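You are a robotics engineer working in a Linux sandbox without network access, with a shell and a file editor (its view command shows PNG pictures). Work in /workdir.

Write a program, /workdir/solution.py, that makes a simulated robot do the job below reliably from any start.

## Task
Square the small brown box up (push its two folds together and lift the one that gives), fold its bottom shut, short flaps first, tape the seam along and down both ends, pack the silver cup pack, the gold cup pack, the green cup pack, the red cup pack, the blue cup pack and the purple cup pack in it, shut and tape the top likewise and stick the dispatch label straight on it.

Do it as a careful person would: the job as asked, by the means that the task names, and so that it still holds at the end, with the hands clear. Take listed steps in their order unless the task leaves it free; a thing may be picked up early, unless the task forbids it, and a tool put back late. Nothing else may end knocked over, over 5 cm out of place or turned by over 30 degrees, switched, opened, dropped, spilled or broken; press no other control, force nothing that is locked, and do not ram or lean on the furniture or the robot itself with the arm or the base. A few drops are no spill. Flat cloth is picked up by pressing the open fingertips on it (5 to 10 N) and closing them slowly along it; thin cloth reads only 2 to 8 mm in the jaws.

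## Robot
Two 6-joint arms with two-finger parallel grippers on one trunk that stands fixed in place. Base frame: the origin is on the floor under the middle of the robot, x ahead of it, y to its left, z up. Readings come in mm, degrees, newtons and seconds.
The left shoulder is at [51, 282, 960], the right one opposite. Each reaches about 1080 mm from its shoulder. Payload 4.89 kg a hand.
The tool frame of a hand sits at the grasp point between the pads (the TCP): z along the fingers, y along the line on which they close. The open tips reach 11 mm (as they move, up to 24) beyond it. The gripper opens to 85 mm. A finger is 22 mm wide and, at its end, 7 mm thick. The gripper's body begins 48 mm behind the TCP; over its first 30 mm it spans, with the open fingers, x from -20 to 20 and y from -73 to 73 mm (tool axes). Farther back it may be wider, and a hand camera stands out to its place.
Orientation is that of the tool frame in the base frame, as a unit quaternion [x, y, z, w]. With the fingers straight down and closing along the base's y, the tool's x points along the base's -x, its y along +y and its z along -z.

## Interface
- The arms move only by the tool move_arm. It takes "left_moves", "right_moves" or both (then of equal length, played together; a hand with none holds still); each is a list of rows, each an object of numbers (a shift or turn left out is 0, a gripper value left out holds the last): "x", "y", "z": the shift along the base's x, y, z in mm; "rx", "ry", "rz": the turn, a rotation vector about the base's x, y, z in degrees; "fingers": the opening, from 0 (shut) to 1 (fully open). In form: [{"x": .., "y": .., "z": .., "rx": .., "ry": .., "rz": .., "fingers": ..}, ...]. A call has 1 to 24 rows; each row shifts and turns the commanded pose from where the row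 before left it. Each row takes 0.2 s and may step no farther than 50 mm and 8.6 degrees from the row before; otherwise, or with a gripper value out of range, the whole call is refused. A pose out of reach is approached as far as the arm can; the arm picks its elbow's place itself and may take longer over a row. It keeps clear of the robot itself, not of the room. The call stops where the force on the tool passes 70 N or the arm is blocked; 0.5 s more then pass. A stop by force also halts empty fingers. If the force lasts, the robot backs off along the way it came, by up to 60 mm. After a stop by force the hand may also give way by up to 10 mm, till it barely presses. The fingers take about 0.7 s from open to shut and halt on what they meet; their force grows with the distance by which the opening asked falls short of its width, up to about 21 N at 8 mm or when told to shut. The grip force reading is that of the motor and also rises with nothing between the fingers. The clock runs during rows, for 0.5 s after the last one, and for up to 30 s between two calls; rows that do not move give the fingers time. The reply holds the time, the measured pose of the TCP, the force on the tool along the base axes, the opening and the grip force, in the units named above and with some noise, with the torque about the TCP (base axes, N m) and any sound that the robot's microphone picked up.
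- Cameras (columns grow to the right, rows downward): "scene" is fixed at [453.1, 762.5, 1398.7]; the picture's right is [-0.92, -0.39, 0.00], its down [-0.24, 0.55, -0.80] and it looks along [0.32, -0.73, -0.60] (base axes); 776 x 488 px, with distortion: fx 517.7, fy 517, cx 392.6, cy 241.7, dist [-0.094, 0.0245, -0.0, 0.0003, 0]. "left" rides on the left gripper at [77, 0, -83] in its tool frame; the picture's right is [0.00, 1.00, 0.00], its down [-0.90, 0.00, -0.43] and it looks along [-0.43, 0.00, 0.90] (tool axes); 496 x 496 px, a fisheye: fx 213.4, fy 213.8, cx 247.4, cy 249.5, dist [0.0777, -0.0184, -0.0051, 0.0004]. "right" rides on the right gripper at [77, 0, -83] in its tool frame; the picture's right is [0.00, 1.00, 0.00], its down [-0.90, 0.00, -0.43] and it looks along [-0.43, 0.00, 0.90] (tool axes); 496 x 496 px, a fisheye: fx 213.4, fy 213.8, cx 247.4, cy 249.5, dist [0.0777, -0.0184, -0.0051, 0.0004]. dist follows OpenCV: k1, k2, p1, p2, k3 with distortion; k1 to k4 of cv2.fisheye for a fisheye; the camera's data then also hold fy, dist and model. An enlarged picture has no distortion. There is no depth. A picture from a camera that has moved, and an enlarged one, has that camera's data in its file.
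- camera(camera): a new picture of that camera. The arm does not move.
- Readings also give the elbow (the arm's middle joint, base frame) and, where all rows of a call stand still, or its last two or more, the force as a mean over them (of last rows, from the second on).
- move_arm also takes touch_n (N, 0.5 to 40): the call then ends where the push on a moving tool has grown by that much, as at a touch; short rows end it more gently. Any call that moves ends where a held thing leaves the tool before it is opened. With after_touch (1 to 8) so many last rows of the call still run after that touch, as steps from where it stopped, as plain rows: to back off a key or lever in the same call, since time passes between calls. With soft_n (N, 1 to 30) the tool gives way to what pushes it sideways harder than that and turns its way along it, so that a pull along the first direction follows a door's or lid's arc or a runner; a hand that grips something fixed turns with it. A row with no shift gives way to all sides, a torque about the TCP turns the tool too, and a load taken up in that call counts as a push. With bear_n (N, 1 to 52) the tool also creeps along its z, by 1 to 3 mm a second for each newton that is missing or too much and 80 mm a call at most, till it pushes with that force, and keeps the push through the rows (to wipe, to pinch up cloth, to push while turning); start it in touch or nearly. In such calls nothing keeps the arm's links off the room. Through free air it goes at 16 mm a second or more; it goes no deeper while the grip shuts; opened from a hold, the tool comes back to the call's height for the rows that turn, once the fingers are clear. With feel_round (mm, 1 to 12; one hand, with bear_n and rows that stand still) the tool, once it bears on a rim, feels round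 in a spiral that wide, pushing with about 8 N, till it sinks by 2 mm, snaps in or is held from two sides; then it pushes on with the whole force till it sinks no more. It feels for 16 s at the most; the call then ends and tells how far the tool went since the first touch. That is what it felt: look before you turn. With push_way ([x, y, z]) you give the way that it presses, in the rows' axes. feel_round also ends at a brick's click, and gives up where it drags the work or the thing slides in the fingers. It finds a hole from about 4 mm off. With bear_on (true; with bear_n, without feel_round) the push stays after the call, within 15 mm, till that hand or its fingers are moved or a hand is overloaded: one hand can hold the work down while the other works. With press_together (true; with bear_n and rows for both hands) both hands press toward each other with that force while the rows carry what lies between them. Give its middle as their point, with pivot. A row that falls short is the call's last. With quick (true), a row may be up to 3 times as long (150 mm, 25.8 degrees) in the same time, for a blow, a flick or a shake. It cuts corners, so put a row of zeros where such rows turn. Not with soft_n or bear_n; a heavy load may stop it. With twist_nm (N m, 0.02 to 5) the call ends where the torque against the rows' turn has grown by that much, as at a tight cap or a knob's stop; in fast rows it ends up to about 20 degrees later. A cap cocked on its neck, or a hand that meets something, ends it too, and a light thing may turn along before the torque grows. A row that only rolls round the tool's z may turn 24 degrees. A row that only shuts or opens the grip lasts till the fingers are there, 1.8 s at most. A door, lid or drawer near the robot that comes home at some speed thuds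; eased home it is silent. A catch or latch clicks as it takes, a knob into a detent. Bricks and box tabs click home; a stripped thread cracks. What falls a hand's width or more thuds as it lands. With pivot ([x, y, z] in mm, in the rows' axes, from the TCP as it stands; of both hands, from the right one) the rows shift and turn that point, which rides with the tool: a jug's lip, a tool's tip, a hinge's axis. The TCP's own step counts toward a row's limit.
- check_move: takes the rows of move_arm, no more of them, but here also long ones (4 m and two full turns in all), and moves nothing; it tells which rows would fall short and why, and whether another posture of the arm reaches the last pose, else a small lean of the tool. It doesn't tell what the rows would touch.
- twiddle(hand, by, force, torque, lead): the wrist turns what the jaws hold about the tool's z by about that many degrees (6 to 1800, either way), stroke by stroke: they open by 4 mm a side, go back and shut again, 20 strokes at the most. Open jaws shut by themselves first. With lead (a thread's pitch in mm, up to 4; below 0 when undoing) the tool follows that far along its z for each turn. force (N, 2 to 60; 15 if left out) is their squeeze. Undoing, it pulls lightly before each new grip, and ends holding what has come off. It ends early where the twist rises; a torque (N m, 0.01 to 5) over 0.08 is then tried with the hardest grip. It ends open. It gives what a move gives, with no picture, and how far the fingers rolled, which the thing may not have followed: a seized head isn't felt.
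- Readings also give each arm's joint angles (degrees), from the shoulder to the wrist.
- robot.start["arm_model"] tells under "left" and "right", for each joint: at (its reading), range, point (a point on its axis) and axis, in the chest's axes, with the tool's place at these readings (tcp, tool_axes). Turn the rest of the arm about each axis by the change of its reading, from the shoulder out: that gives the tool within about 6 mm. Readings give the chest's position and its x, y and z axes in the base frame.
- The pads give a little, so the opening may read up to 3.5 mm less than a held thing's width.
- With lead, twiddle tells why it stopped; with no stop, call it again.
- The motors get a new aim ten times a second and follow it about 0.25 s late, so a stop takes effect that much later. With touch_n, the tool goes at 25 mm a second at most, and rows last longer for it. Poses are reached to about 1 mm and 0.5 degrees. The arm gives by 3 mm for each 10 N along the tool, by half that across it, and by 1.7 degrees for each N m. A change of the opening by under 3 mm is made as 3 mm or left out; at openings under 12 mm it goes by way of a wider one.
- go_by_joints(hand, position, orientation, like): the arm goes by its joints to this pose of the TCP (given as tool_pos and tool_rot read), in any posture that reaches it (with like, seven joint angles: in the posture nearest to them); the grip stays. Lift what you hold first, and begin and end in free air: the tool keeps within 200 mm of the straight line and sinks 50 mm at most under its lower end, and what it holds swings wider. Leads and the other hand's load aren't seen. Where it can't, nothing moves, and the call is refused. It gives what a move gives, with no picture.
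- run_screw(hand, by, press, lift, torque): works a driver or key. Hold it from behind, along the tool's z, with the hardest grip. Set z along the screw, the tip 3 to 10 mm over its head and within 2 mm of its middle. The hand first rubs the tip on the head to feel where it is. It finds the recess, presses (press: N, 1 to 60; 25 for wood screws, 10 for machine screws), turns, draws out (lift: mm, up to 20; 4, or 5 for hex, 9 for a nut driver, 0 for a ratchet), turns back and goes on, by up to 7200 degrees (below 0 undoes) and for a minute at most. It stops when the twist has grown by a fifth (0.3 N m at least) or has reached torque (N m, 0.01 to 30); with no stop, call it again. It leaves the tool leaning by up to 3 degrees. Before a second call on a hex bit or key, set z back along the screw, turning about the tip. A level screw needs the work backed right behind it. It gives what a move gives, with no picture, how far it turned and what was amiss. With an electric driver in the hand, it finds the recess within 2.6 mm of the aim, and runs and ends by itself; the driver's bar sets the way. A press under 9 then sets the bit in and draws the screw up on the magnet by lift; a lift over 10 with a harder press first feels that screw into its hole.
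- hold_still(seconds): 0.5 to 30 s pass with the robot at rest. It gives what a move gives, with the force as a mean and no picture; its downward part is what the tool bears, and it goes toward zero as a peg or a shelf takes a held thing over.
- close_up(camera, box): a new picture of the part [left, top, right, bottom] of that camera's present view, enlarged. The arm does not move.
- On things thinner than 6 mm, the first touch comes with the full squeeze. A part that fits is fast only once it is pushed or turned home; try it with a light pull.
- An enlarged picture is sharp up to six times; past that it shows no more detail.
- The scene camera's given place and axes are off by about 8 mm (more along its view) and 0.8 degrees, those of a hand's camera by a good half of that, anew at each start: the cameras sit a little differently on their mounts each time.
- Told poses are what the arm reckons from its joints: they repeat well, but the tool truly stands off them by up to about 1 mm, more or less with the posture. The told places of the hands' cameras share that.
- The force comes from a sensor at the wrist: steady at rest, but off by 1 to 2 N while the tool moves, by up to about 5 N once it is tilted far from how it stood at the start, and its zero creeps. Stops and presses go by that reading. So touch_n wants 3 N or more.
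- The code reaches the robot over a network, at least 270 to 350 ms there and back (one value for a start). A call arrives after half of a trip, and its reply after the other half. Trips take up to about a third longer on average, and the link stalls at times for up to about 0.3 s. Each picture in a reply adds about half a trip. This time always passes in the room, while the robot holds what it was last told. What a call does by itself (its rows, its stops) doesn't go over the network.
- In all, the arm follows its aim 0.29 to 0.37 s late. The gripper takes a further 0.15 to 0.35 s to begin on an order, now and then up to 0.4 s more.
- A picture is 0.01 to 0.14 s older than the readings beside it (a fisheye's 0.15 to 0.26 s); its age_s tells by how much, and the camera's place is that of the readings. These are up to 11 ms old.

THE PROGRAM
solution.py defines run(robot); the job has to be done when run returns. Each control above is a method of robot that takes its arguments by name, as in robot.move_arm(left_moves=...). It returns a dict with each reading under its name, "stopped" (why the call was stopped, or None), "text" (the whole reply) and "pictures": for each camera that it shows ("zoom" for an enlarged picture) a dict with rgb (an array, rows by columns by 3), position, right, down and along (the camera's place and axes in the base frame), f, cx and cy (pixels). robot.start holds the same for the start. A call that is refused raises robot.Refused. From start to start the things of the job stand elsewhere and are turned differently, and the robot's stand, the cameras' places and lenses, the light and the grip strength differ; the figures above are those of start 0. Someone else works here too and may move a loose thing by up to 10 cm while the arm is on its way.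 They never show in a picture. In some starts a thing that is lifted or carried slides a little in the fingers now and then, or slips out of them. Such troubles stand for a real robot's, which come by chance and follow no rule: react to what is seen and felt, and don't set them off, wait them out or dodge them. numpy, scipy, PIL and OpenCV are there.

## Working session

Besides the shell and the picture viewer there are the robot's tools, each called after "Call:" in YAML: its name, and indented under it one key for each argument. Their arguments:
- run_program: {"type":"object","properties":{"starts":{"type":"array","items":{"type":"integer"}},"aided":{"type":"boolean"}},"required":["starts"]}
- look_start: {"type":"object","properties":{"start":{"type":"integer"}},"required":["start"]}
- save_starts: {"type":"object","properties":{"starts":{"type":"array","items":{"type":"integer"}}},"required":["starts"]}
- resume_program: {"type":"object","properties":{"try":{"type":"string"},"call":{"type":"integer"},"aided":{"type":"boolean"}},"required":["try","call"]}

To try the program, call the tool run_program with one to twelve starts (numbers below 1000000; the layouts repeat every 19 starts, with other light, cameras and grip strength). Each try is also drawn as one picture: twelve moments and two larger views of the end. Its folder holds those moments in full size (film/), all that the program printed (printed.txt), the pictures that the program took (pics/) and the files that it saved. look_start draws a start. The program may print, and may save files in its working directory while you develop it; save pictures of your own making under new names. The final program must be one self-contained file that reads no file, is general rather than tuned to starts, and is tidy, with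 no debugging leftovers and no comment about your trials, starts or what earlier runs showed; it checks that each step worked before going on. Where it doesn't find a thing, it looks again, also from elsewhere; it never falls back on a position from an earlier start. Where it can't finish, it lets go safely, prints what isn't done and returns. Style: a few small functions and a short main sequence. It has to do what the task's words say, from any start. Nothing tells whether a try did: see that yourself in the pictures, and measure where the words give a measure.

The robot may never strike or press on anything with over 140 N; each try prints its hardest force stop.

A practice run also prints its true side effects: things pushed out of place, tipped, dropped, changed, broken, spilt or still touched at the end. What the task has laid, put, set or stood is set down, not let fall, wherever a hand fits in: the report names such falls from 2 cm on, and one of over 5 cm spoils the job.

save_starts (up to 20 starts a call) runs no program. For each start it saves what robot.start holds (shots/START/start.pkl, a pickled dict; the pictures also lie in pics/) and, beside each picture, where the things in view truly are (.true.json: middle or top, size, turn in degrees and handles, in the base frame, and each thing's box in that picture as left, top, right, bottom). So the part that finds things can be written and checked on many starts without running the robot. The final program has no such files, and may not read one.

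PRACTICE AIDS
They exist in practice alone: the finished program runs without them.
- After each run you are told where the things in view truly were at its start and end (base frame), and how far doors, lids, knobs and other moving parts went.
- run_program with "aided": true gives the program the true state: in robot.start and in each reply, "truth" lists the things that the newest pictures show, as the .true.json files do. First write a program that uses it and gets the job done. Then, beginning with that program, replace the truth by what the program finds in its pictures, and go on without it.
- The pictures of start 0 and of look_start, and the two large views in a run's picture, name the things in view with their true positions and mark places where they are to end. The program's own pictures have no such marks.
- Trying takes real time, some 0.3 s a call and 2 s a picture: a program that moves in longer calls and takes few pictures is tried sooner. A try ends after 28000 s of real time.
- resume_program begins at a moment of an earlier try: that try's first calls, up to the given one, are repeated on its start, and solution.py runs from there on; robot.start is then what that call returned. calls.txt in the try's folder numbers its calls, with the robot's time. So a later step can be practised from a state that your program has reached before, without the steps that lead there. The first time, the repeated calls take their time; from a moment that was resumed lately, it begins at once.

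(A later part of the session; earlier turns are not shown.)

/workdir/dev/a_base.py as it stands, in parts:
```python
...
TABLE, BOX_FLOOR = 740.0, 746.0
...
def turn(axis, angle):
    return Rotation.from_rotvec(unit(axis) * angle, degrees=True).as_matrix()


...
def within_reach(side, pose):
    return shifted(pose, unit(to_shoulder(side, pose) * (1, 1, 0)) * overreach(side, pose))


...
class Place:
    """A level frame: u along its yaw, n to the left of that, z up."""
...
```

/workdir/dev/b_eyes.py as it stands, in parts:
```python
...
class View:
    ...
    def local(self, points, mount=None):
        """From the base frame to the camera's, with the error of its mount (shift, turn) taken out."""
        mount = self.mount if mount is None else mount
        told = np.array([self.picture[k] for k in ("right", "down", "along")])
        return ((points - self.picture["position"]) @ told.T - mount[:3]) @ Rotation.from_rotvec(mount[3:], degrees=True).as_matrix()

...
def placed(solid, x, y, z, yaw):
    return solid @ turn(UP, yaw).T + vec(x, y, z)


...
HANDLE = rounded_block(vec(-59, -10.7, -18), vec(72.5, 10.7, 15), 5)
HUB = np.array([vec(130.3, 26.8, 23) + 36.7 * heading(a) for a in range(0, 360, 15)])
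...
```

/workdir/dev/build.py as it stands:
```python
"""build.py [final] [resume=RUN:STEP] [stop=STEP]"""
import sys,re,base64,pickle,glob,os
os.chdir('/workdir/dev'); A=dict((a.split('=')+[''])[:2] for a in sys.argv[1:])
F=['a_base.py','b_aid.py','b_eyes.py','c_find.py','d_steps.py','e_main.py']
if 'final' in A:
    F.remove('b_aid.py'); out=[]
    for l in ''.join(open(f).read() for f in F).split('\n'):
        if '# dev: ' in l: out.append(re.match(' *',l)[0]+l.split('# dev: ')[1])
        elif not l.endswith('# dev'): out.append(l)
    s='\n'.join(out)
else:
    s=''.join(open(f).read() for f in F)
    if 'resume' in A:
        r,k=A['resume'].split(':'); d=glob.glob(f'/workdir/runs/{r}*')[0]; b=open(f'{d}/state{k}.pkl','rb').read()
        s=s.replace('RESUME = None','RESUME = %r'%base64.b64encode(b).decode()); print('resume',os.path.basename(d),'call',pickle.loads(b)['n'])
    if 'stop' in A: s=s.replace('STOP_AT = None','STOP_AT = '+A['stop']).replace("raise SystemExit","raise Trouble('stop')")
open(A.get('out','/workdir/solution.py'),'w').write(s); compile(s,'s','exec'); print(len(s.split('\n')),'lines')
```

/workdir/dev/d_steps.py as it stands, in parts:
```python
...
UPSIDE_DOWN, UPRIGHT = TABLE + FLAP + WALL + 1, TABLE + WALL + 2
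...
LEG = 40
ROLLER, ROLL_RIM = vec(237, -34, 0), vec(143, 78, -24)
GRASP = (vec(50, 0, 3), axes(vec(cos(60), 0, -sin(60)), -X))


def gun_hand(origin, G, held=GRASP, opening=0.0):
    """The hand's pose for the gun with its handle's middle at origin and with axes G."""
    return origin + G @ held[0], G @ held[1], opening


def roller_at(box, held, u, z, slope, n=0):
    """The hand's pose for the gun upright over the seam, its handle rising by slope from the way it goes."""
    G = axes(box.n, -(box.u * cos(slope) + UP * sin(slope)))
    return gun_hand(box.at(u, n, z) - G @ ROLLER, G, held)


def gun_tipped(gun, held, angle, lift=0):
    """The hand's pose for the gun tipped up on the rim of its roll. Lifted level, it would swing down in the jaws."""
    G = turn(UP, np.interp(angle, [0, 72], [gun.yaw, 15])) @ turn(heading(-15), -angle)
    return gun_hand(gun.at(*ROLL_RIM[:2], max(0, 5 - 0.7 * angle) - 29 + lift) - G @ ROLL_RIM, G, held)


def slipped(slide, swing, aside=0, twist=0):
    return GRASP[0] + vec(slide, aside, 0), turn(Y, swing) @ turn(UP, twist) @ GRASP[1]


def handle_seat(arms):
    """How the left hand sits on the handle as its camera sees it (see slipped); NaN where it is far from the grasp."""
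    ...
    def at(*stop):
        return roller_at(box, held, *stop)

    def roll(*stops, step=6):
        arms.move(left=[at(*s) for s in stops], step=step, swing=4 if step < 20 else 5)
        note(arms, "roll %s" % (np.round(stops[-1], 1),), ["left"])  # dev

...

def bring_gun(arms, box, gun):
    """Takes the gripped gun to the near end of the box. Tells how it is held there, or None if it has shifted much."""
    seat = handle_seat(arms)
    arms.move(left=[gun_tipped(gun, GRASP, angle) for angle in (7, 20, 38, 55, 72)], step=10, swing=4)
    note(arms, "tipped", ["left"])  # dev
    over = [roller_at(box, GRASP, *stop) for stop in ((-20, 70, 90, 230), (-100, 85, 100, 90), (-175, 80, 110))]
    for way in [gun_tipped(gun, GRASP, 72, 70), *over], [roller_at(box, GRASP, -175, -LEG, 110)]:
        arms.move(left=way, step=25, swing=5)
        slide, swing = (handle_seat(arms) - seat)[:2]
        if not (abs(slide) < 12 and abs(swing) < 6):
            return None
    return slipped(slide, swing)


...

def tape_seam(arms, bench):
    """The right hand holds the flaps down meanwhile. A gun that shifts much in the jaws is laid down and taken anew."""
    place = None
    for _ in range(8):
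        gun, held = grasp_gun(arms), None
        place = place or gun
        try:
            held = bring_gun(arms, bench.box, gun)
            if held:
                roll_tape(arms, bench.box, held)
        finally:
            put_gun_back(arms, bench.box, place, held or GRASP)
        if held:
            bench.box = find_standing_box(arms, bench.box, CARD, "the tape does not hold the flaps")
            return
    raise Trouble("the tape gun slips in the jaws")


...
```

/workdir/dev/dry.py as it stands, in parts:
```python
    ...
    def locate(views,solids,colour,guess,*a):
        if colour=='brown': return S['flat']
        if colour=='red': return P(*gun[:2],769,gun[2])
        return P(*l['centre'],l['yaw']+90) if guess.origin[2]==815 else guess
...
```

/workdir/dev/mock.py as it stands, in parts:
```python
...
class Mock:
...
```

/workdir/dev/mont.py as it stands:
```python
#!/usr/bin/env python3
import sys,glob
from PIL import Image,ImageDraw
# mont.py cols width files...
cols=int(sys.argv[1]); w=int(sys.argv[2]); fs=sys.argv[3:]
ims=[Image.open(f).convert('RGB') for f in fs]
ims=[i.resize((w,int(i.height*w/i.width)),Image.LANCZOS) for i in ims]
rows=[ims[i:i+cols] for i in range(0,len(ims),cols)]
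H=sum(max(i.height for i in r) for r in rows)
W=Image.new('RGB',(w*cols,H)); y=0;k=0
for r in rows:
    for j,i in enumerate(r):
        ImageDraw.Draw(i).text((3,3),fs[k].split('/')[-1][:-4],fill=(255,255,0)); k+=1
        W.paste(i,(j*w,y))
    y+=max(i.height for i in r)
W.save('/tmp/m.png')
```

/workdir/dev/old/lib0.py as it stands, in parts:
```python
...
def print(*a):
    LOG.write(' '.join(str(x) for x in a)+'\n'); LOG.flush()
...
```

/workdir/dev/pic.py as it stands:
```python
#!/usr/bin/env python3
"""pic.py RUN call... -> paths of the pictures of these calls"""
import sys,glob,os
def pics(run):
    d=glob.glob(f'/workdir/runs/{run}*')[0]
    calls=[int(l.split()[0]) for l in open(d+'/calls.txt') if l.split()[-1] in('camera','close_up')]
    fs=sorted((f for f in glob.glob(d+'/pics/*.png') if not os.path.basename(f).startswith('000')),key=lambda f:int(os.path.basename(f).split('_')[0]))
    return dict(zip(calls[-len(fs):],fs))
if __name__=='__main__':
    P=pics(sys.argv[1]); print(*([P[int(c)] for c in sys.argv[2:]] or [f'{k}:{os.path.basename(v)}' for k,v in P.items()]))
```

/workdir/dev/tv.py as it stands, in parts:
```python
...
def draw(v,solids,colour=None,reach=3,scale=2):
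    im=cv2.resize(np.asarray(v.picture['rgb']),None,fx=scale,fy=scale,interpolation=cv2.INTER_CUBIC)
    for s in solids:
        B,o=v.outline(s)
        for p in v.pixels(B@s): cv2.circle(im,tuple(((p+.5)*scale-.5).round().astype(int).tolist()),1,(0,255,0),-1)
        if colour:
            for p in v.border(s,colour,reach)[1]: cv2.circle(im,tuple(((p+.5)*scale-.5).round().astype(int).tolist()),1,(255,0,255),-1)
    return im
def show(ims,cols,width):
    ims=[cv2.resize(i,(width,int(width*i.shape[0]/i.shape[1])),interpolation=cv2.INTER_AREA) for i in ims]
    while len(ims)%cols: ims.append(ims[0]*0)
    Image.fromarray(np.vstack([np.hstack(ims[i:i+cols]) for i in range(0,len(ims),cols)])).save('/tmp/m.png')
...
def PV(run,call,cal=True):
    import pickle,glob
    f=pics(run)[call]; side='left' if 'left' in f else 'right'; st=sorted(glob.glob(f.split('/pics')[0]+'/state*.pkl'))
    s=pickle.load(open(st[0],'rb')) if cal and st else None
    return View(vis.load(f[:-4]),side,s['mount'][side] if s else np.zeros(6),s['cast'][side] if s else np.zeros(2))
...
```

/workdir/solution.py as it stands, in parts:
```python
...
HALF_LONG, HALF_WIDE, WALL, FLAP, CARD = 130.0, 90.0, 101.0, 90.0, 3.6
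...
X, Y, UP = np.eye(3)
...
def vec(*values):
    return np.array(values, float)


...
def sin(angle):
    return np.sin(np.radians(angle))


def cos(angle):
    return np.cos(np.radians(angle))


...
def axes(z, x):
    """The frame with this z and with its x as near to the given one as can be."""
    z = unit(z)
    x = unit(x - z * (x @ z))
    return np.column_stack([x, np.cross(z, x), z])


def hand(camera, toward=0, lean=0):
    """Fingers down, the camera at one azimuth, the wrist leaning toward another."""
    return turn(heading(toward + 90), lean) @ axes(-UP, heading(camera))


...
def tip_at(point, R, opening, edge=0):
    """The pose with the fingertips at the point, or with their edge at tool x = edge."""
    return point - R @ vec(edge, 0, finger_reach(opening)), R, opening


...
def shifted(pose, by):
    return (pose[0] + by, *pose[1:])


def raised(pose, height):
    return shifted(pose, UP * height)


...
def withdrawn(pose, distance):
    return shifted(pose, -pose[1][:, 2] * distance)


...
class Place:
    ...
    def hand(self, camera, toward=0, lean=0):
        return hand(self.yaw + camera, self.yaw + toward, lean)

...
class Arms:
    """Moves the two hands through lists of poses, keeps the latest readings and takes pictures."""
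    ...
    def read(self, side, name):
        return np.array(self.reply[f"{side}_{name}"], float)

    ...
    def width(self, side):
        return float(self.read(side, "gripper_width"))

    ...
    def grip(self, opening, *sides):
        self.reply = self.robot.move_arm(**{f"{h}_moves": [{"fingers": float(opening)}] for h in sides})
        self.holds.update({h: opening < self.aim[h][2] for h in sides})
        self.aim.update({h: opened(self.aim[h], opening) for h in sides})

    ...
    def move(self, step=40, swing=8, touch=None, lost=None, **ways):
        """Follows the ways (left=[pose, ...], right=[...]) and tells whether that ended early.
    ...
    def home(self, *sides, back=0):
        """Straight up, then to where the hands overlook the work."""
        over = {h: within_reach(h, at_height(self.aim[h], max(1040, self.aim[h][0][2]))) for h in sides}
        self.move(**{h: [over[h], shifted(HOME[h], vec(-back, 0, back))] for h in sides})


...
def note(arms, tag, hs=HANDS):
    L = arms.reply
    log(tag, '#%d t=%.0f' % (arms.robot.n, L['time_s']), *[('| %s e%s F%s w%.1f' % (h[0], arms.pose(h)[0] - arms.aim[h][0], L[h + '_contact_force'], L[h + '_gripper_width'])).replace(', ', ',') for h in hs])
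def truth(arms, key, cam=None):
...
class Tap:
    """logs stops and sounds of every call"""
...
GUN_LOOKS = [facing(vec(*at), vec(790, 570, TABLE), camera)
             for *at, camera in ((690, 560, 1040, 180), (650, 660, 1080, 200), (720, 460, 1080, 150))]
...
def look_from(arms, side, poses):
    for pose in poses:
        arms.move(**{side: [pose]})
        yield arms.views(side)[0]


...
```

```bash
cd /workdir/runs; python3 ../dev/pic.py 054_start88 | tr ' ' '\n' | awk -F: '$1>126' | tr '\n' ' '; ls 054_start88/film | tr '\n' ' '; cat ../dev/tv.py; grep "GUNDROP\|LANDED" 055_start9[27]/log.txt | cut -c1-330
```

```text
129:160_left.png 133:165_left.png 139:172_left.png 150:184_left.png 153:187_left.png 157:192_left.png 160:195_left.png 164:199_left.png 167:203_left.png 171:207_left.png 174:210_left.png 00_0s.png 01_17s.png 02_42s.png 03_62s.png 04_83s.png 05_112s.png 06_140s.png 07_179s.png 08_212s.png 09_252s.png 10_321s.png 11_373s.png import sys,json,time,numpy as np,cv2
from PIL import Image
import vis
exec(open('/workdir/dev/a_base.py').read()); exec(open('/workdir/dev/b_eyes.py').read())
np.set_printoptions(precision=1,suppress=True,linewidth=200)
S=(38,40,42,46,48,50,51,53)
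def V(path,mount=None,cast=None):
    side='left' if path.endswith('_l') else 'right'
    return View(vis.load(path),side,np.zeros(6) if mount is None else mount[side],np.zeros(2) if cast is None else cast[side])
def truth(s): return json.load(open(f'/workdir/runs/036_start{s}/truth.json'))
def flat_true(T):
    b=T['small brown box']; yaw=b['yaw']+180; return np.r_[(np.array(b['centre'])-90*heading(yaw))[:2],yaw]
def draw(v,solids,colour=None,reach=3,scale=2):
    im=cv2.resize(np.asarray(v.picture['rgb']),None,fx=scale,fy=scale,interpolation=cv2.INTER_CUBIC)
    for s in solids:
        B,o=v.outline(s)
        for p in v.pixels(B@s): cv2.circle(im,tuple(((p+.5)*scale-.5).round().astype(int).tolist()),1,(0,255,0),-1)
        if colour:
            for p in v.border(s,colour,reach)[1]: cv2.circle(im,tuple(((p+.5)*scale-.5).round().astype(int).tolist()),1,(255,0,255),-1)
    return im
def show(ims,cols,width):
    ims=[cv2.resize(i,(width,int(width*i.shape[0]/i.shape[1])),interpolation=cv2.INTER_AREA) for i in ims]
    while len(ims)%cols: ims.append(ims[0]*0)
    Image.fromarray(np.vstack([np.hstack(ims[i:i+cols]) for i in range(0,len(ims),cols)])).save('/tmp/m.png')
from pic import pics
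def log(*a): print(*a)
def PV(run,call,cal=True):
    import pickle,glob
    f=pics(run)[call]; side='left' if 'left' in f else 'right'; st=sorted(glob.glob(f.split('/pics')[0]+'/state*.pkl'))
    s=pickle.load(open(st[0],'rb')) if cal and st else None
    return View(vis.load(f[:-4]),side,s['mount'][side] if s else np.zeros(6),s['cast'][side] if s else np.zeros(2))
def tool_of(v):
    p=v.picture; C=np.array([p[k] for k in('right','down','along')]); T=np.array([[0,1,0],unit(vec(-.9,0,-.43)),unit(vec(-.43,0,.9))]); R=C.T@T
    return p['position']-R@vec(77,0,-83),R
055_start92/log.txt:GUNDROP row 12 of 30 [ 644.7  456.5 1011.4] from [706.6 555.4 769. ] 1.1135487761462297
055_start92/log.txt:LANDED {'name': 'red tape gun', 'centre': [686.0, 452.0, 788.0], 'size': [307.0, 125.0, 58.0], 'yaw': 26.0, 'tilt': 90, 'foot_top_z': [671.0, 905.0], 'handles': [[602.0, 411.0, 768.0]]}
055_start97/log.txt:GUNDROP row 13 of 32 [ 634.2  491.  1010.9] from [669.4 649.9 769. ] -7.316735815930794
055_start97/log.txt:LANDED {'name': 'red tape gun', 'centre': [659.0, 504.0, 784.0], 'size': [307.0, 125.0, 58.0], 'yaw': 12.0, 'tilt': 90, 'foot_top_z': [654.0, 914.0], 'handles': [[571.0, 485.0, 753.0]]}
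```

```bash
cd /workdir/runs/054_start88; python3 ../../dev/mont.py 3 400 pics/172_left.png pics/184_left.png film/11_373s.png
```

```text
(no output)
```

View /tmp/m.png

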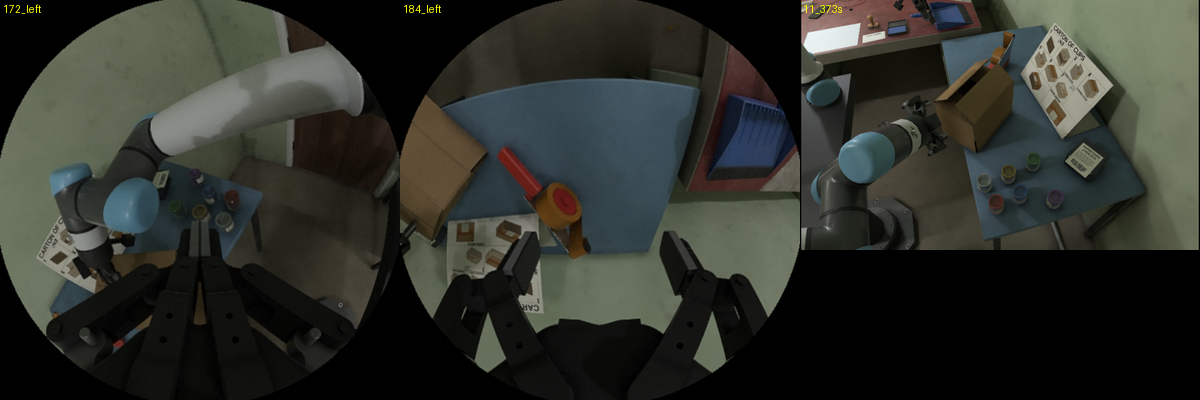

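```bash
cd /workdir/dev; cat > /tmp/t1.py <<'E'
from tv import *
import pic
log=lambda *a:None
import tv; tv.log=lambda *a: print(*a[1:],end='   ')
E0=turn(Y,-21.6)@turn(X,-90); A=Place(720,520,TABLE+30,0); ims=[]
P=[('054_start88',c) for c in (150,153,157)]+[(r,c) for r in('055_start92','055_start97') for c in list(pic.pics(r))[-3:]]+[('055_start92',c) for c in list(pic.pics('055_start92'))[6:7]]+[('054_start88',129)]
for r,c in P:
    v=PV(r,c); print('\n',r,c,v.side,end=' ')
    if v.side!='left': continue
    f=locate([v],[HANDLE,HUB],'red',Place(720,590,TABLE+29,-10),(200,220),60,0)
    e=locate([v],[HANDLE@E0.T,HUB@E0.T],'red',A,(200,220),70,0)
    h=locate([v],[HANDLE@E0.T],'red',A,(200,220),70,0)
    if e: ims.append(draw(v,[v.local(placed(s@E0.T,*e.origin,e.yaw)) for s in (HANDLE,HUB)],scale=1))
show(ims[:8],4,330)
E
./py /tmp/t1.py
```

```text
 054_start88 150 left red [797.  380.   31.8] 0.66   red [794.5 378.7  42.1] 0.97   red [794.1 378.4  42.2] 0.95   
 054_start88 153 left red [770.7 506.  -67.7] 0.1   red [784.4 368.5  41.9] 0.63   red [793.1 376.1  41.5] 0.94   
 054_start88 157 left red [796.8 379.5  31.9] 0.66   red [794.5 378.4  42.1] 0.97   red [794.2 378.2  42.3] 0.95   
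 055_start92 406 left red [598.3 409.8  16.7] 0.61   red [600.7 412.2  25.5] 0.97   red [601.1 412.3  25.8] 0.95   
 055_start92 409 left red [596.2 413.2  24.9] 0.33   red [602.  411.6  26.1] 0.68   red [602.4 411.8  26. ] 0.94   
 055_start92 410 right 
 055_start97 410 left red [565.9 489.4  -1.4] 0.57   red [565.4 491.8   8.9] 0.85   red [565.4 491.9   8.8] 0.76   
 055_start97 413 left red [566.8 475.   12.7] 0.27   red [567.6 482.2  12.8] 0.51   red [583.2 486.1  12.9] 0.75   
 055_start97 414 right 
 055_start92 24 left red [708.3 560.5  -0.7] 1.0   red [800.1 571.    9. ] 0.31   red [706.  567.4  -0.1] 0.52   
 054_start88 129 left red [778.3 491.9  -4.7] 0.96   red [775.5 498.9  -2.3] 0.38   red [853.5 493.3  -1. ] 0.34   
```

View /tmp/m.png

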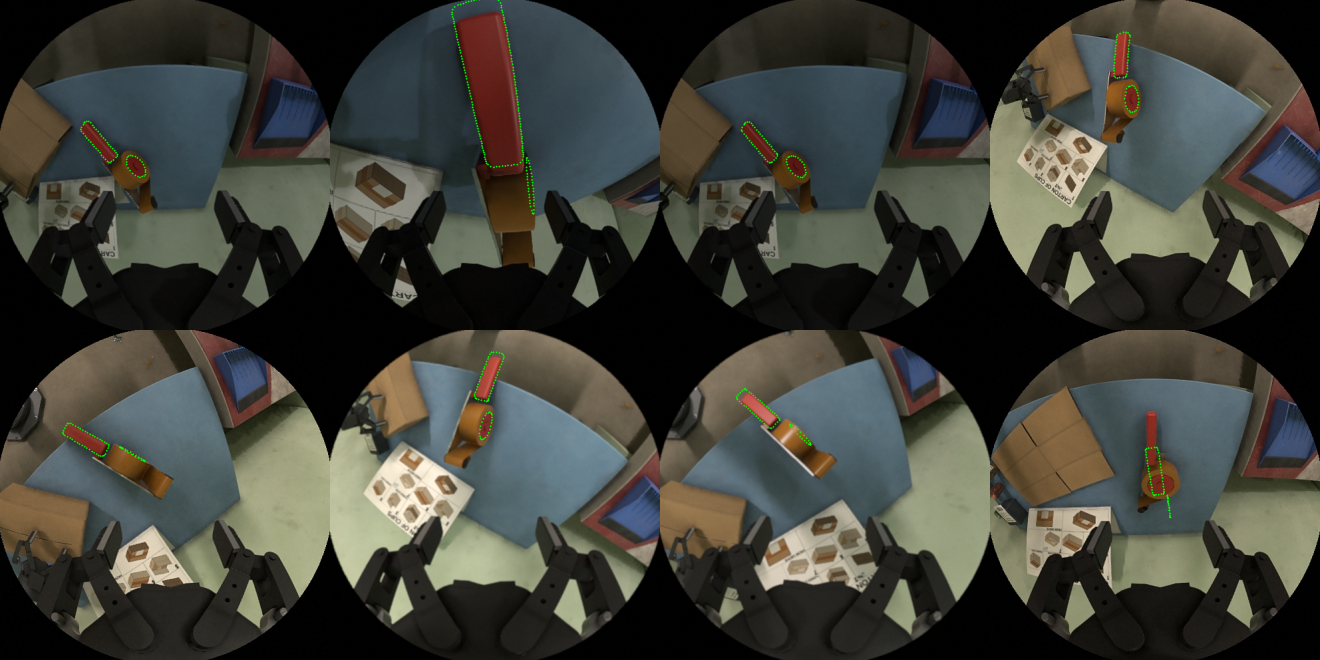

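```bash
cd /workdir/dev; python3 - <<'E'
s=open('d_steps.py').read()
a=s.index('def bring_gun'); b=s.index('def tape_seam')
new='''def carry_gun(arms, poses, step, swing=5):
    """Tells whether the gun is still in the hand."""
    def lost():
        return arms.width("left") < 10

    return not (lost() or arms.move(left=poses, step=step, swing=swing, lost=lost))


def bring_gun(arms, box, gun):
    """Takes the gripped gun to the near end of the box. Tells how it is held there, or None if it has shifted much."""
    seat = handle_seat(arms)
    carry_gun(arms, [gun_tipped(gun, GRASP, angle) for angle in (7, 20, 38, 55, 72)], 10, 4)
    note(arms, "tipped", ["left"])  # dev
    over = [roller_at(box, GRASP, *stop) for stop in ((-20, 70, 90, 230), (-100, 85, 100, 90), (-175, 80, 110))]
    for way in [gun_tipped(gun, GRASP, 72, 70), *over], [roller_at(box, GRASP, -175, -LEG, 110)]:
        if not carry_gun(arms, way, 25):
            return None
        slide, swing = (handle_seat(arms) - seat)[:2]
        if not (abs(slide) < 12 and abs(swing) < 6):
            return None
    return slipped(slide, swing)


def lay_gun_over(arms, place):
    """A gun that has slipped out mostly stands on its roll. It is then drawn to its place and tipped over there."""
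    arms.home("left")
    view = next(look_from(arms, "left", GUN_LOOKS))
    gun = locate([view], [HANDLE @ ON_ROLL.T, HUB @ ON_ROLL.T], "red", Place(720, 520, TABLE + 30, 0), (200, 220), 70, 0.7)
    truth(arms, "gun")  # dev
    if gun:
        grasp = gun_hand(gun.origin, gun.R @ ON_ROLL, TOP_GRASP, 0.85)
        arms.move(left=[raised(grasp, 170), raised(grasp, 60)])
        arms.move(left=[grasp], step=5, touch=10)
        arms.grip(0, "left")
        note(arms, "on roll gripped", ["left"])  # dev
        carry_gun(arms, [gun_tipped(place, TOP_GRASP, angle) for angle in (90, 72, 60, 48)], 10, 4)
        note(arms, "laid over", ["left"]); truth(arms, "gun", "scene")  # dev
        arms.grip(0.6, "left")
        arms.move(left=[withdrawn(arms.aim["left"], 50), raised(withdrawn(arms.aim["left"], 50), 100)], step=10)
        truth(arms, "gun", "scene")  # dev


def put_gun_back(arms, box, place, held):
    """From anywhere on its way over the box. The table sets the gun level again if it has swung in the jaws."""
    now = arms.aim["left"]
    end = np.sign((now[0] - box.origin) @ box.u)
    back = [roller_at(box, held, 125 * end, 85, 92 - 8 * end, 100), roller_at(box, held, 0, 65, 90, 245),
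            gun_tipped(place, held, 72, 70), gun_tipped(place, held, 72, 45)]
    if (carry_gun(arms, [shifted(now, 35 * end * box.u + 5 * UP)], 12)
            and carry_gun(arms, [roller_at(box, held, 180 * end, 75, 90 - 20 * end)], 15) and carry_gun(arms, back, 25)
            and carry_gun(arms, [gun_tipped(place, held, angle) for angle in (72, 55, 38, 20, 7, 0)], 5, 4)):
        handle_seat(arms)  # dev
        arms.grip(1, "left")
        arms.move(left=[withdrawn(arms.aim["left"], 110)])
    else:
        arms.grip(1, "left")
        lay_gun_over(arms, place)


'''
s=s[:a]+new+s[b:]
s=s.replace('''GRASP = (vec(50, 0, 3), axes(vec(cos(60), 0, -sin(60)), -X))
''','''GRASP = (vec(50, 0, 3), axes(vec(cos(60), 0, -sin(60)), -X))
ON_ROLL = turn(Y, -21.6) @ turn(X, -90)
TOP_GRASP = (vec(50, 0, -1), ON_ROLL.T @ hand(180))
''')
open('d_steps.py','w').write(s)
E
python3 build.py; cat > dry_gun.py <<'E'
import sys,os,io,contextlib,re,numpy as np,mock
os.chdir('/tmp'); g={}; exec(open('/workdir/solution.py').read(),g); globals().update(g)
for on,place in (((794,378,42),(778,492,-5)),((601,412,26),(706,555,1)),((566,492,9),(669,650,-7)),((700,450,20),(698,500,-31)),((820,560,20),(806,492,5))):
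    m=mock.Mock(); m.obst.pop('cups'); box=Place(705,150,UPSIDE_DOWN,36); A=Arms(m); A.robot=Tap(m); out=io.StringIO()
    g['Arms'].views=lambda s,*h:[0]; g['locate']=lambda *a:Place(*on[:2],770,on[2]); g['truth']=lambda *a:None; g['Arms'].width=lambda s,h:32
    with contextlib.redirect_stdout(io.StringIO()):
        A.home('left','right'); A.move(right=[tip_at(box.at(38,0,CARD-10),box.hand(-119,-119,35),1.0,11)])
    m.obst['box']=([-134,-94,-192],[134,94,3],box); m.obst['leaflet']=([925,0,740],[1100,420,760])
    with contextlib.redirect_stdout(out): lay_gun_over(A,Place(*place[:2],769,place[2]))
    print(on,place); print(*['  '+l for l in out.getvalue().split('\n') if l and (float(l.split('clear ')[1].split()[0])<25 or 'SHORT' in l or max(map(int,re.findall(r'\.\.(\d+)',l)))>145)],sep='\n')
E
./py dry_gun.py
```

```text
1551 lines
(794, 378, 42) (778, 492, -5)
  3 l p[ 600  400 1100] q[-33  -1 106  97  44 -41] step0 s5=0.70 e106..106 clear 18 Rcam/box
  4 l p[ 690  560 1040] q[-27  12  98 128  83 -26] step7 s5=0.77 e98..105 clear 18 Rcam/box
  5 l p[829 408 848] q[ -9  45  70 115  90  33] step11 s5=1.00 e62..94 clear 18 Rcam/box
  6 l p[829 408 788] q[ -9  50  72 122  90  33] step1 s5=1.00 e70..72 clear 18 Rcam/box
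  7 l p[829 408 788] q[ -9  50  72 122  90  33] step0 s5=1.00 e72..72 clear 18 Rcam/box
  8 l p[853 553 831] q[-18 112   2 -66  96  -5] step114 s5=0.99 e2..70 SHORT 807 clear -45 Lfore/table
  9 l p[852 516 829] q[ -6 112   2 -66 131  22] step3 s5=0.76 e2..2 SHORT 786 clear -45 Lfore/table
  10 l p[852 516 829] q[ -5 112   2 -66 133  22] step3 s5=0.73 e2..2 SHORT 738 clear -45 Lfore/table
  11 l p[879 486 959] q[ -3 112   2 -66 134  19] step2 s5=0.69 e2..2 SHORT 767 clear -45 Lfore/table
(601, 412, 26) (706, 555, 1)
  3 l p[ 600  400 1100] q[-33  -1 106  97  44 -41] step0 s5=0.70 e106..106 clear 18 Rcam/box
  4 l p[ 690  560 1040] q[-27  12  98 128  83 -26] step7 s5=0.77 e98..105 clear 18 Rcam/box
  5 l p[643 431 848] q[-14  24 107 131  90  12] step8 s5=1.00 e99..107 clear 18 Rcam/box
  6 l p[643 431 788] q[-14  30 109 139  90  12] step1 s5=1.00 e107..109 clear 18 Rcam/box
  7 l p[643 431 788] q[-14  30 109 139  90  12] step0 s5=1.00 e109..109 clear 18 Rcam/box
  8 l p[743 600 826] q[-23  54  55  83  99 -14] step4 s5=0.99 e55..107 clear 18 Rcam/box
  9 l p[774 592 829] q[-11  64  43  72 133  13] step11 s5=0.73 e12..51 clear 18 Rcam/box
  10 l p[774 592 829] q[-11  64  43  72 133  13] step0 s5=0.73 e43..43 clear 18 Rcam/box
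  11 l p[802 563 959] q[ -9  69  14  45 131  15] step4 s5=0.74 e14..41 clear 18 Rcam/box
(566, 492, 9) (669, 650, -7)
  3 l p[ 600  400 1100] q[-33  -1 106  97  44 -41] step0 s5=0.70 e106..106 clear 18 Rcam/box
  4 l p[ 690  560 1040] q[-27  12  98 128  83 -26] step7 s5=0.77 e98..105 clear 18 Rcam/box
  5 l p[612 498 848] q[-22  21 112 133  90 -13] step5 s5=1.00 e100..112 clear 18 Rcam/box
  6 l p[612 498 788] q[-22  28 114 141  90 -13] step1 s5=1.00 e112..114 clear 18 Rcam/box
  7 l p[612 498 788] q[-22  28 114 141  90 -13] step0 s5=1.00 e114..114 clear 18 Rcam/box
  8 l p[716 674 827] q[-28  53  57  85 102 -23] step4 s5=0.98 e57..112 clear 18 Rcam/box
  9 l p[745 670 829] q[-17  58  56  86 137   3] step9 s5=0.68 e17..56 clear 18 Rcam/box
  10 l p[745 670 829] q[-17  58  56  86 137   3] step0 s5=0.68 e56..56 clear 18 Rcam/box
  11 l p[771 639 959] q[-14  56  39  65 136   6] step2 s5=0.68 e39..54 clear 18 Rcam/box
(700, 450, 20) (698, 500, -31)
  3 l p[ 600  400 1100] q[-33  -1 106  97  44 -41] step0 s5=0.70 e106..106 clear 18 Rcam/box
  4 l p[ 690  560 1040] q[-27  12  98 128  83 -26] step7 s5=0.77 e98..105 clear 18 Rcam/box
  5 l p[744 465 848] q[-15  35  88 124  90   5] step8 s5=1.00 e81..95 clear 18 Rcam/box
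  6 l p[744 465 788] q[-15  40  90 130  90   5] step1 s5=1.00 e88..90 clear 18 Rcam/box
  7 l p[744 465 788] q[-15  40  90 130  90   5] step0 s5=1.00 e90..90 clear 18 Rcam/box
  8 l p[781 464 829] q[ -1  61  49  75 133  12] step11 s5=0.73 e23..86 clear 18 Rcam/box
  9 l p[781 464 829] q[ -1  61  49  75 133  12] step0 s5=0.73 e49..49 clear 18 Rcam/box
  10 l p[802 430 959] q[  1  63  26  52 132  15] step3 s5=0.73 e26..46 clear 18 Rcam/box
(820, 560, 20) (806, 492, 5)
  3 l p[ 600  400 1100] q[-33  -1 106  97  44 -41] step0 s5=0.70 e106..106 clear 18 Rcam/box
  4 l p[ 690  560 1040] q[-27  12  98 128  83 -26] step7 s5=0.77 e98..105 clear 18 Rcam/box
  5 l p[864 575 848] q[-20  53  57 109  90   0] step14 s5=1.00 e48..91 clear 18 Rcam/box
  6 l p[864 575 788] q[-20  56  59 115  90   0] step1 s5=1.00 e57..59 clear 18 Rcam/box
  7 l p[864 575 788] q[-20  56  59 115  90   0] step0 s5=1.00 e59..59 clear 18 Rcam/box
  8 l p[869 537 829] q[ -8 112   2 -66 129  23] step108 s5=0.78 e2..54 SHORT 827 clear -45 Lfore/table
  9 l p[869 537 829] q[ -7 112   2 -66 131  24] step3 s5=0.75 e2..2 SHORT 738 clear -45 Lfore/table
  10 l p[897 508 959] q[ -5 112   2 -66 133  21] step2 s5=0.71 e2..2 SHORT 766 clear -45 Lfore/table
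```

```bash
cd /workdir/dev; python3 - <<'E'
s=open('d_steps.py').read()
s=s.replace('''It is then drawn to its place and tipped over there."""''','''It is then drawn toward its place and tipped over."""''')
s=s.replace('''        grasp = gun_hand(gun.origin, gun.R @ ON_ROLL, TOP_GRASP, 0.85)
        arms.move(left=[raised(grasp, 170), raised(grasp, 60)])
''','''        grasp = gun_hand(gun.origin, gun.R @ ON_ROLL, TOP_GRASP, 0.85)
        goal = Place(min(place.origin[0], 690), *place.origin[1:], place.yaw)
        arms.move(left=[within_reach("left", raised(grasp, 170)), raised(grasp, 60)])
''')
s=s.replace("gun_tipped(place, TOP_GRASP, angle)","gun_tipped(goal, TOP_GRASP, angle)")
s=s.replace("arms.move(left=[withdrawn(arms.aim[\"left\"], 50), raised(withdrawn(arms.aim[\"left\"], 50), 100)], step=10)","arms.move(left=[withdrawn(arms.aim[\"left\"], 80)], step=8)")
open('d_steps.py','w').write(s)
s=open('dry_gun.py').read()
s=s.replace("[0])<25","[0])<17").replace("Place(*place[:2],769,place[2]))","Place(*place[:2],769,place[2])); A.move(left=[GUN_LOOKS[0]])").replace("((820,560,20),(806,492,5))","((820,560,20),(806,492,5)),((740,600,20),(730,660,-31))")
open('dry_gun.py','w').write(s)
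E
python3 build.py; ./py dry_gun.py
```

```text
1552 lines
(794, 378, 42) (778, 492, -5)

(601, 412, 26) (706, 555, 1)

(566, 492, 9) (669, 650, -7)

(700, 450, 20) (698, 500, -31)

(820, 560, 20) (806, 492, 5)

(740, 600, 20) (730, 660, -31)
  8 l p[773 624 829] q[-12  58  57  90 139  -2] step22 s5=0.66 e2..73 SHORT 51 clear 15 Lpalm/table
```

```bash
cd /workdir/dev; sed -i 's/goal = Place(min(place.origin\[0\], 690), \*place.origin\[1:\], place.yaw)/goal = Place(*np.minimum(place.origin, (680, 620, np.inf)), place.yaw)/' d_steps.py; python3 build.py; ./py dry_gun.py | grep -v "^$\|^("
```

```text
1552 lines
```

Call:
run_program:
  starts: [88,95,98,101,102,103,104,105,106,107,108,109]
  aided: true

```text
start 88: the program ran to its end; ended at 815 s after 395 calls; force stops 0; side effects: cup pack on the floor; cup pack was dropped, not set down; picture: runs/060_start88/film.png
truly, at the start (base frame, mm): silver cup pack middle [670.0, -156.0, 774.0], turned -97.0 degrees; small brown box inside top [720.0, 229.0, 833.0], turned -68.0 degrees; gold cup pack middle [761.0, -145.0, 774.0], turned -101.0 degrees; green cup pack middle [864.0, -121.0, 774.0], turned 147.0 degrees; red cup pack middle [691.0, -241.0, 774.0], turned 31.0 degrees; blue cup pack middle [778.0, -228.0, 774.0], turned -166.0 degrees; purple cup pack middle [888.0, -278.0, 774.0], turned -91.0 degrees; dispatch label middle [1037.0, -180.0, 815.0], turned -62.0 degrees; small brown box left bottom flap middle [661.0, 249.0, 749.0], turned to 0.0 degrees (shut 90.0, open 0.0); small brown box front bottom flap middle [672.0, 210.0, 742.0], turned to 0.0 degrees (shut 90.0, open 0.0); small brown box left wall middle [747.0, 283.0, 749.0], turned to 2.0 degrees (shut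 90.0, open 0.0); small brown box back bottom flap middle [738.0, 43.0, 752.0], turned to 0.0 degrees (shut 90.0, open 0.0); small brown box left top flap middle [833.0, 317.0, 749.0], turned to 0.0 degrees (shut 90.0, open 0.0); small brown box right bottom flap middle [757.0, 7.0, 745.0], turned to -0.0 degrees (shut 90.0, open 0.0); small brown box front top flap middle [851.0, 281.0, 742.0], turned to 0.0 degrees (shut 90.0, open 0.0); small brown box back wall middle [828.0, 78.0, 752.0], turned to 178.0 degrees (shut 90.0, open 0.0)
truly, at the end (base frame, mm): small brown box middle [710.0, 222.0, 792.0], turned 0.0 degrees; silver cup pack middle [690.0, 130.0, 778.0], turned -60.0 degrees; green cup pack middle [719.0, 187.0, 778.0], turned 153.0 degrees; red cup pack middle [719.0, 75.0, 778.0], turned 34.0 degrees; blue cup pack middle [621.0, 132.0, 781.0], turned -131.0 degrees; purple cup pack middle [651.0, 187.0, 781.0], turned -85.0 degrees; dispatch label middle [1037.0, -180.0, 815.0], turned -62.0 degrees; small brown box back top flap middle [710.0, 39.0, 889.0], turned to 1.0 degrees (shut 90.0, open 0.0); small brown box front top flap middle [710.0, 222.0, 889.0], turned to 0.5 degrees (shut 90.0, open 0.0); small brown box left top flap middle [578.0, 130.0, 885.0], turned to 0.4 degrees (shut 90.0, open 0.0); small brown box back wall middle [710.0, 39.0, 792.0], turned to 90.0 degrees (shut 90.0, open 0.0); small brown box left wall middle [578.0, 130.0, 792.0], turned to 90.0 degrees (shut 90.0, open 0.0); small brown box right top flap middle [842.0, 131.0, 885.0], turned to -0.0 degrees (shut 90.0, open 0.0); small brown box left bottom flap middle [624.0, 130.0, 746.0], turned to 90.0 degrees (shut 90.0, open 0.0); small brown box front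 bottom flap middle [710.0, 177.0, 742.0], turned to 90.3 degrees (shut 90.0, open 0.0)
truly, parts that move: small brown box left bottom flap turns from 90 (shut) to 0 (open) degrees: 0 at the start, -1.3 to 154.9 on the way, 90 at the end; small brown box front bottom flap turns from 90 (shut) to 0 (open) degrees: 0 at the start, 0 to 90.4 on the way, 90.3 at the end; small brown box left wall turns from 90 (shut) to 0 (open) degrees: 2 at the start, 2 to 135 on the way, 90 at the end; small brown box back bottom flap turns from 90 (shut) to 0 (open) degrees: 0 at the start, 0 to 90.5 on the way, 90.3 at the end; small brown box left top flap turns from 90 (shut) to 0 (open) degrees: 0 at the start, 0 to 0.4 on the way, 0.4 at the end; small brown box right bottom flap turns from 90 (shut) to 0 (open) degrees: -0 at the start, -0.1 to 156.4 on the way, 90.5 at the end; small brown box front top flap turns from 90 (shut) to 0 (open) degrees: 0 at the start, 0 to 0.6 on the way, 0.5 at the end; small brown box back wall turns from 90 (shut) to 0 (open) degrees: 178 at the start, 45 to 178 on the way, 90 at the end
Stopped, because the hand has no room at a fallen cup pack. Not done: pack the cup packs, fold the top shut, tape the top, stick the label on.

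start 95: the program ran to its end; ended at 1125 s after 507 calls; force stops 0; side effects: none; picture: runs/060_start95/film.png
truly, at the start (base frame, mm): silver cup pack middle [686.0, -85.0, 774.0], turned 174.0 degrees; small brown box inside top [644.0, 258.0, 833.0], turned -75.0 degrees; gold cup pack middle [975.0, -240.0, 774.0], turned 172.0 degrees; green cup pack middle [842.0, -99.0, 774.0], turned -93.0 degrees; red cup pack middle [664.0, -228.0, 774.0], turned -95.0 degrees; blue cup pack middle [749.0, -203.0, 774.0], turned -81.0 degrees; purple cup pack middle [829.0, -188.0, 774.0], turned -62.0 degrees; dispatch label middle [962.0, -104.0, 815.0], turned -86.0 degrees; small brown box left bottom flap middle [588.0, 284.0, 749.0], turned to 0.0 degrees (shut 90.0, open 0.0); small brown box front bottom flap middle [594.0, 245.0, 742.0], turned to 0.0 degrees (shut 90.0, open 0.0); small brown box left wall middle [677.0, 308.0, 749.0], turned to 2.0 degrees (shut 90.0, open 0.0); small brown box back bottom flap middle [640.0, 71.0, 752.0], turned to 0.0 degrees (shut 90.0, open 0.0); small brown box back wall middle [733.0, 95.0, 752.0], turned to 178.0 degrees (shut 90.0, open 0.0); small brown box left top flap middle [767.0, 332.0, 749.0], turned to 0.0 degrees (shut 90.0, open 0.0); small brown box front top flap middle [781.0, 294.0, 742.0], turned to 0.0 degrees (shut 90.0, open 0.0); small brown box right wall middle [744.0, 56.0, 745.0], turned to 2.0 degrees (shut 90.0, open 0.0)
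truly, at the end (base frame, mm): small brown box middle [652.0, 221.0, 792.0], turned 37.0 degrees; dispatch label middle [680.0, 173.0, 845.0], turned -54.0 degrees; small brown box left top flap middle [638.0, 95.0, 839.0], turned to 90.0 degrees (shut 90.0, open 0.0); small brown box front top flap middle [680.0, 184.0, 843.0], turned to 90.2 degrees (shut 90.0, open 0.0); small brown box left wall middle [601.0, 68.0, 792.0], turned to 90.7 degrees (shut 90.0, open 0.0); small brown box back top flap middle [733.0, 109.0, 843.0], turned to 90.2 degrees (shut 90.0, open 0.0); small brown box right top flap middle [775.0, 199.0, 836.0], turned to 94.1 degrees (shut 90.0, open 0.0); small brown box back wall middle [760.0, 72.0, 792.0], turned to 89.3 degrees (shut 90.0, open 0.0); red tape gun middle [807.0, 565.0, 769.0], turned -26.0 degrees
truly, parts that move: small brown box left bottom flap turns from 90 (shut) to 0 (open) degrees: 0 at the start, -0.7 to 156.1 on the way, 90 at the end; small brown box front bottom flap turns from 90 (shut) to 0 (open) degrees: 0 at the start, 0 to 90.4 on the way, 90 at the end; small brown box left wall turns from 90 (shut) to 0 (open) degrees: 2 at the start, 2 to 135 on the way, 90.7 at the end; small brown box back bottom flap turns from 90 (shut) to 0 (open) degrees: 0 at the start, 0 to 90.4 on the way, 90 at the end; small brown box back wall turns from 90 (shut) to 0 (open) degrees: 178 at the start, 45 to 178 on the way, 89.3 at the end; small brown box left top flap turns from 90 (shut) to 0 (open) degrees: 0 at the start, 0 to 104.2 on the way, 90 at the end; small brown box front top flap turns from 90 (shut) to 0 (open) degrees: 0 at the start, -0.1 to 90.4 on the way, 90.2 at the end; small brown box right wall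 turns from 90 (shut) to 0 (open) degrees: 2 at the start, 2 to 135 on the way, 90.7 at the end

start 98: the program ran to its end; ended at 1015 s after 487 calls; force stops 0; side effects: none; picture: runs/060_start98/film.png
truly, at the start (base frame, mm): small brown box middle [765.0, 290.0, 742.0], turned -90.0 degrees; silver cup pack middle [612.0, -75.0, 774.0], turned -142.0 degrees; small brown box inside top [720.0, 290.0, 833.0], turned -90.0 degrees; gold cup pack middle [745.0, -95.0, 774.0], turned -90.0 degrees; green cup pack middle [824.0, -76.0, 774.0], turned 84.0 degrees; red cup pack middle [670.0, -216.0, 774.0], turned -145.0 degrees; blue cup pack middle [913.0, -230.0, 774.0], turned -174.0 degrees; purple cup pack middle [777.0, -171.0, 774.0], turned -98.0 degrees; dispatch label middle [940.0, -130.0, 815.0], turned -90.0 degrees; small brown box back bottom flap middle [669.0, 110.0, 752.0], turned to 0.0 degrees (shut 90.0, open 0.0); small brown box front bottom flap middle [669.0, 290.0, 742.0], turned to 0.0 degrees (shut 90.0, open 0.0); small brown box left bottom flap middle [673.0, 330.0, 749.0], turned to 0.0 degrees (shut 90.0, open 0.0); small brown box back wall middle [765.0, 110.0, 752.0], turned to 178.0 degrees (shut 90.0, open 0.0)
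truly, at the end (base frame, mm): small brown box middle [655.0, 222.0, 792.0], turned 37.0 degrees; dispatch label middle [681.0, 176.0, 845.0], turned -53.0 degrees; small brown box left top flap middle [641.0, 95.0, 839.0], turned to 90.0 degrees (shut 90.0, open 0.0); small brown box front top flap middle [682.0, 185.0, 843.0], turned to 90.2 degrees (shut 90.0, open 0.0); small brown box left wall middle [604.0, 68.0, 792.0], turned to 90.7 degrees (shut 90.0, open 0.0); small brown box back top flap middle [736.0, 110.0, 843.0], turned to 90.2 degrees (shut 90.0, open 0.0); small brown box right top flap middle [778.0, 200.0, 836.0], turned to 94.0 degrees (shut 90.0, open 0.0); small brown box back wall middle [763.0, 73.0, 792.0], turned to 89.3 degrees (shut 90.0, open 0.0); small brown box right wall middle [815.0, 227.0, 792.0], turned to 90.7 degrees (shut 90.0, open 0.0); red tape gun middle [788.0, 536.0, 769.0], turned -7.0 degrees; small brown box front bottom flap middle [682.0, 185.0, 742.0], turned to 90.0 degrees (shut 90.0, open 0.0)
truly, parts that move: small brown box back bottom flap turns from 90 (shut) to 0 (open) degrees: 0 at the start, 0 to 90.5 on the way, 90 at the end; small brown box front bottom flap turns from 90 (shut) to 0 (open) degrees: 0 at the start, 0 to 90.5 on the way, 90 at the end; small brown box left bottom flap turns from 90 (shut) to 0 (open) degrees: 0 at the start, -1.1 to 159.8 on the way, 90 at the end; small brown box back wall turns from 90 (shut) to 0 (open) degrees: 178 at the start, 45 to 178 on the way, 89.3 at the end; small brown box left wall turns from 90 (shut) to 0 (open) degrees: 2 at the start, 2 to 135 on the way, 90.7 at the end; small brown box left top flap turns from 90 (shut) to 0 (open) degrees: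 0 at the start, 0 to 104.2 on the way, 90 at the end; small brown box back top flap turns from 90 (shut) to 0 (open) degrees: 0 at the start, -0.1 to 90.3 on the way, 90.2 at the end; small brown box front top flap turns from 90 (shut) to 0 (open) degrees: 0 at the start, -0.4 to 90.4 on the way, 90.2 at the end

start 101: the program ran to its end; ended at 1032 s after 489 calls; force stops 0; side effects: none; picture: runs/060_start101/film.png
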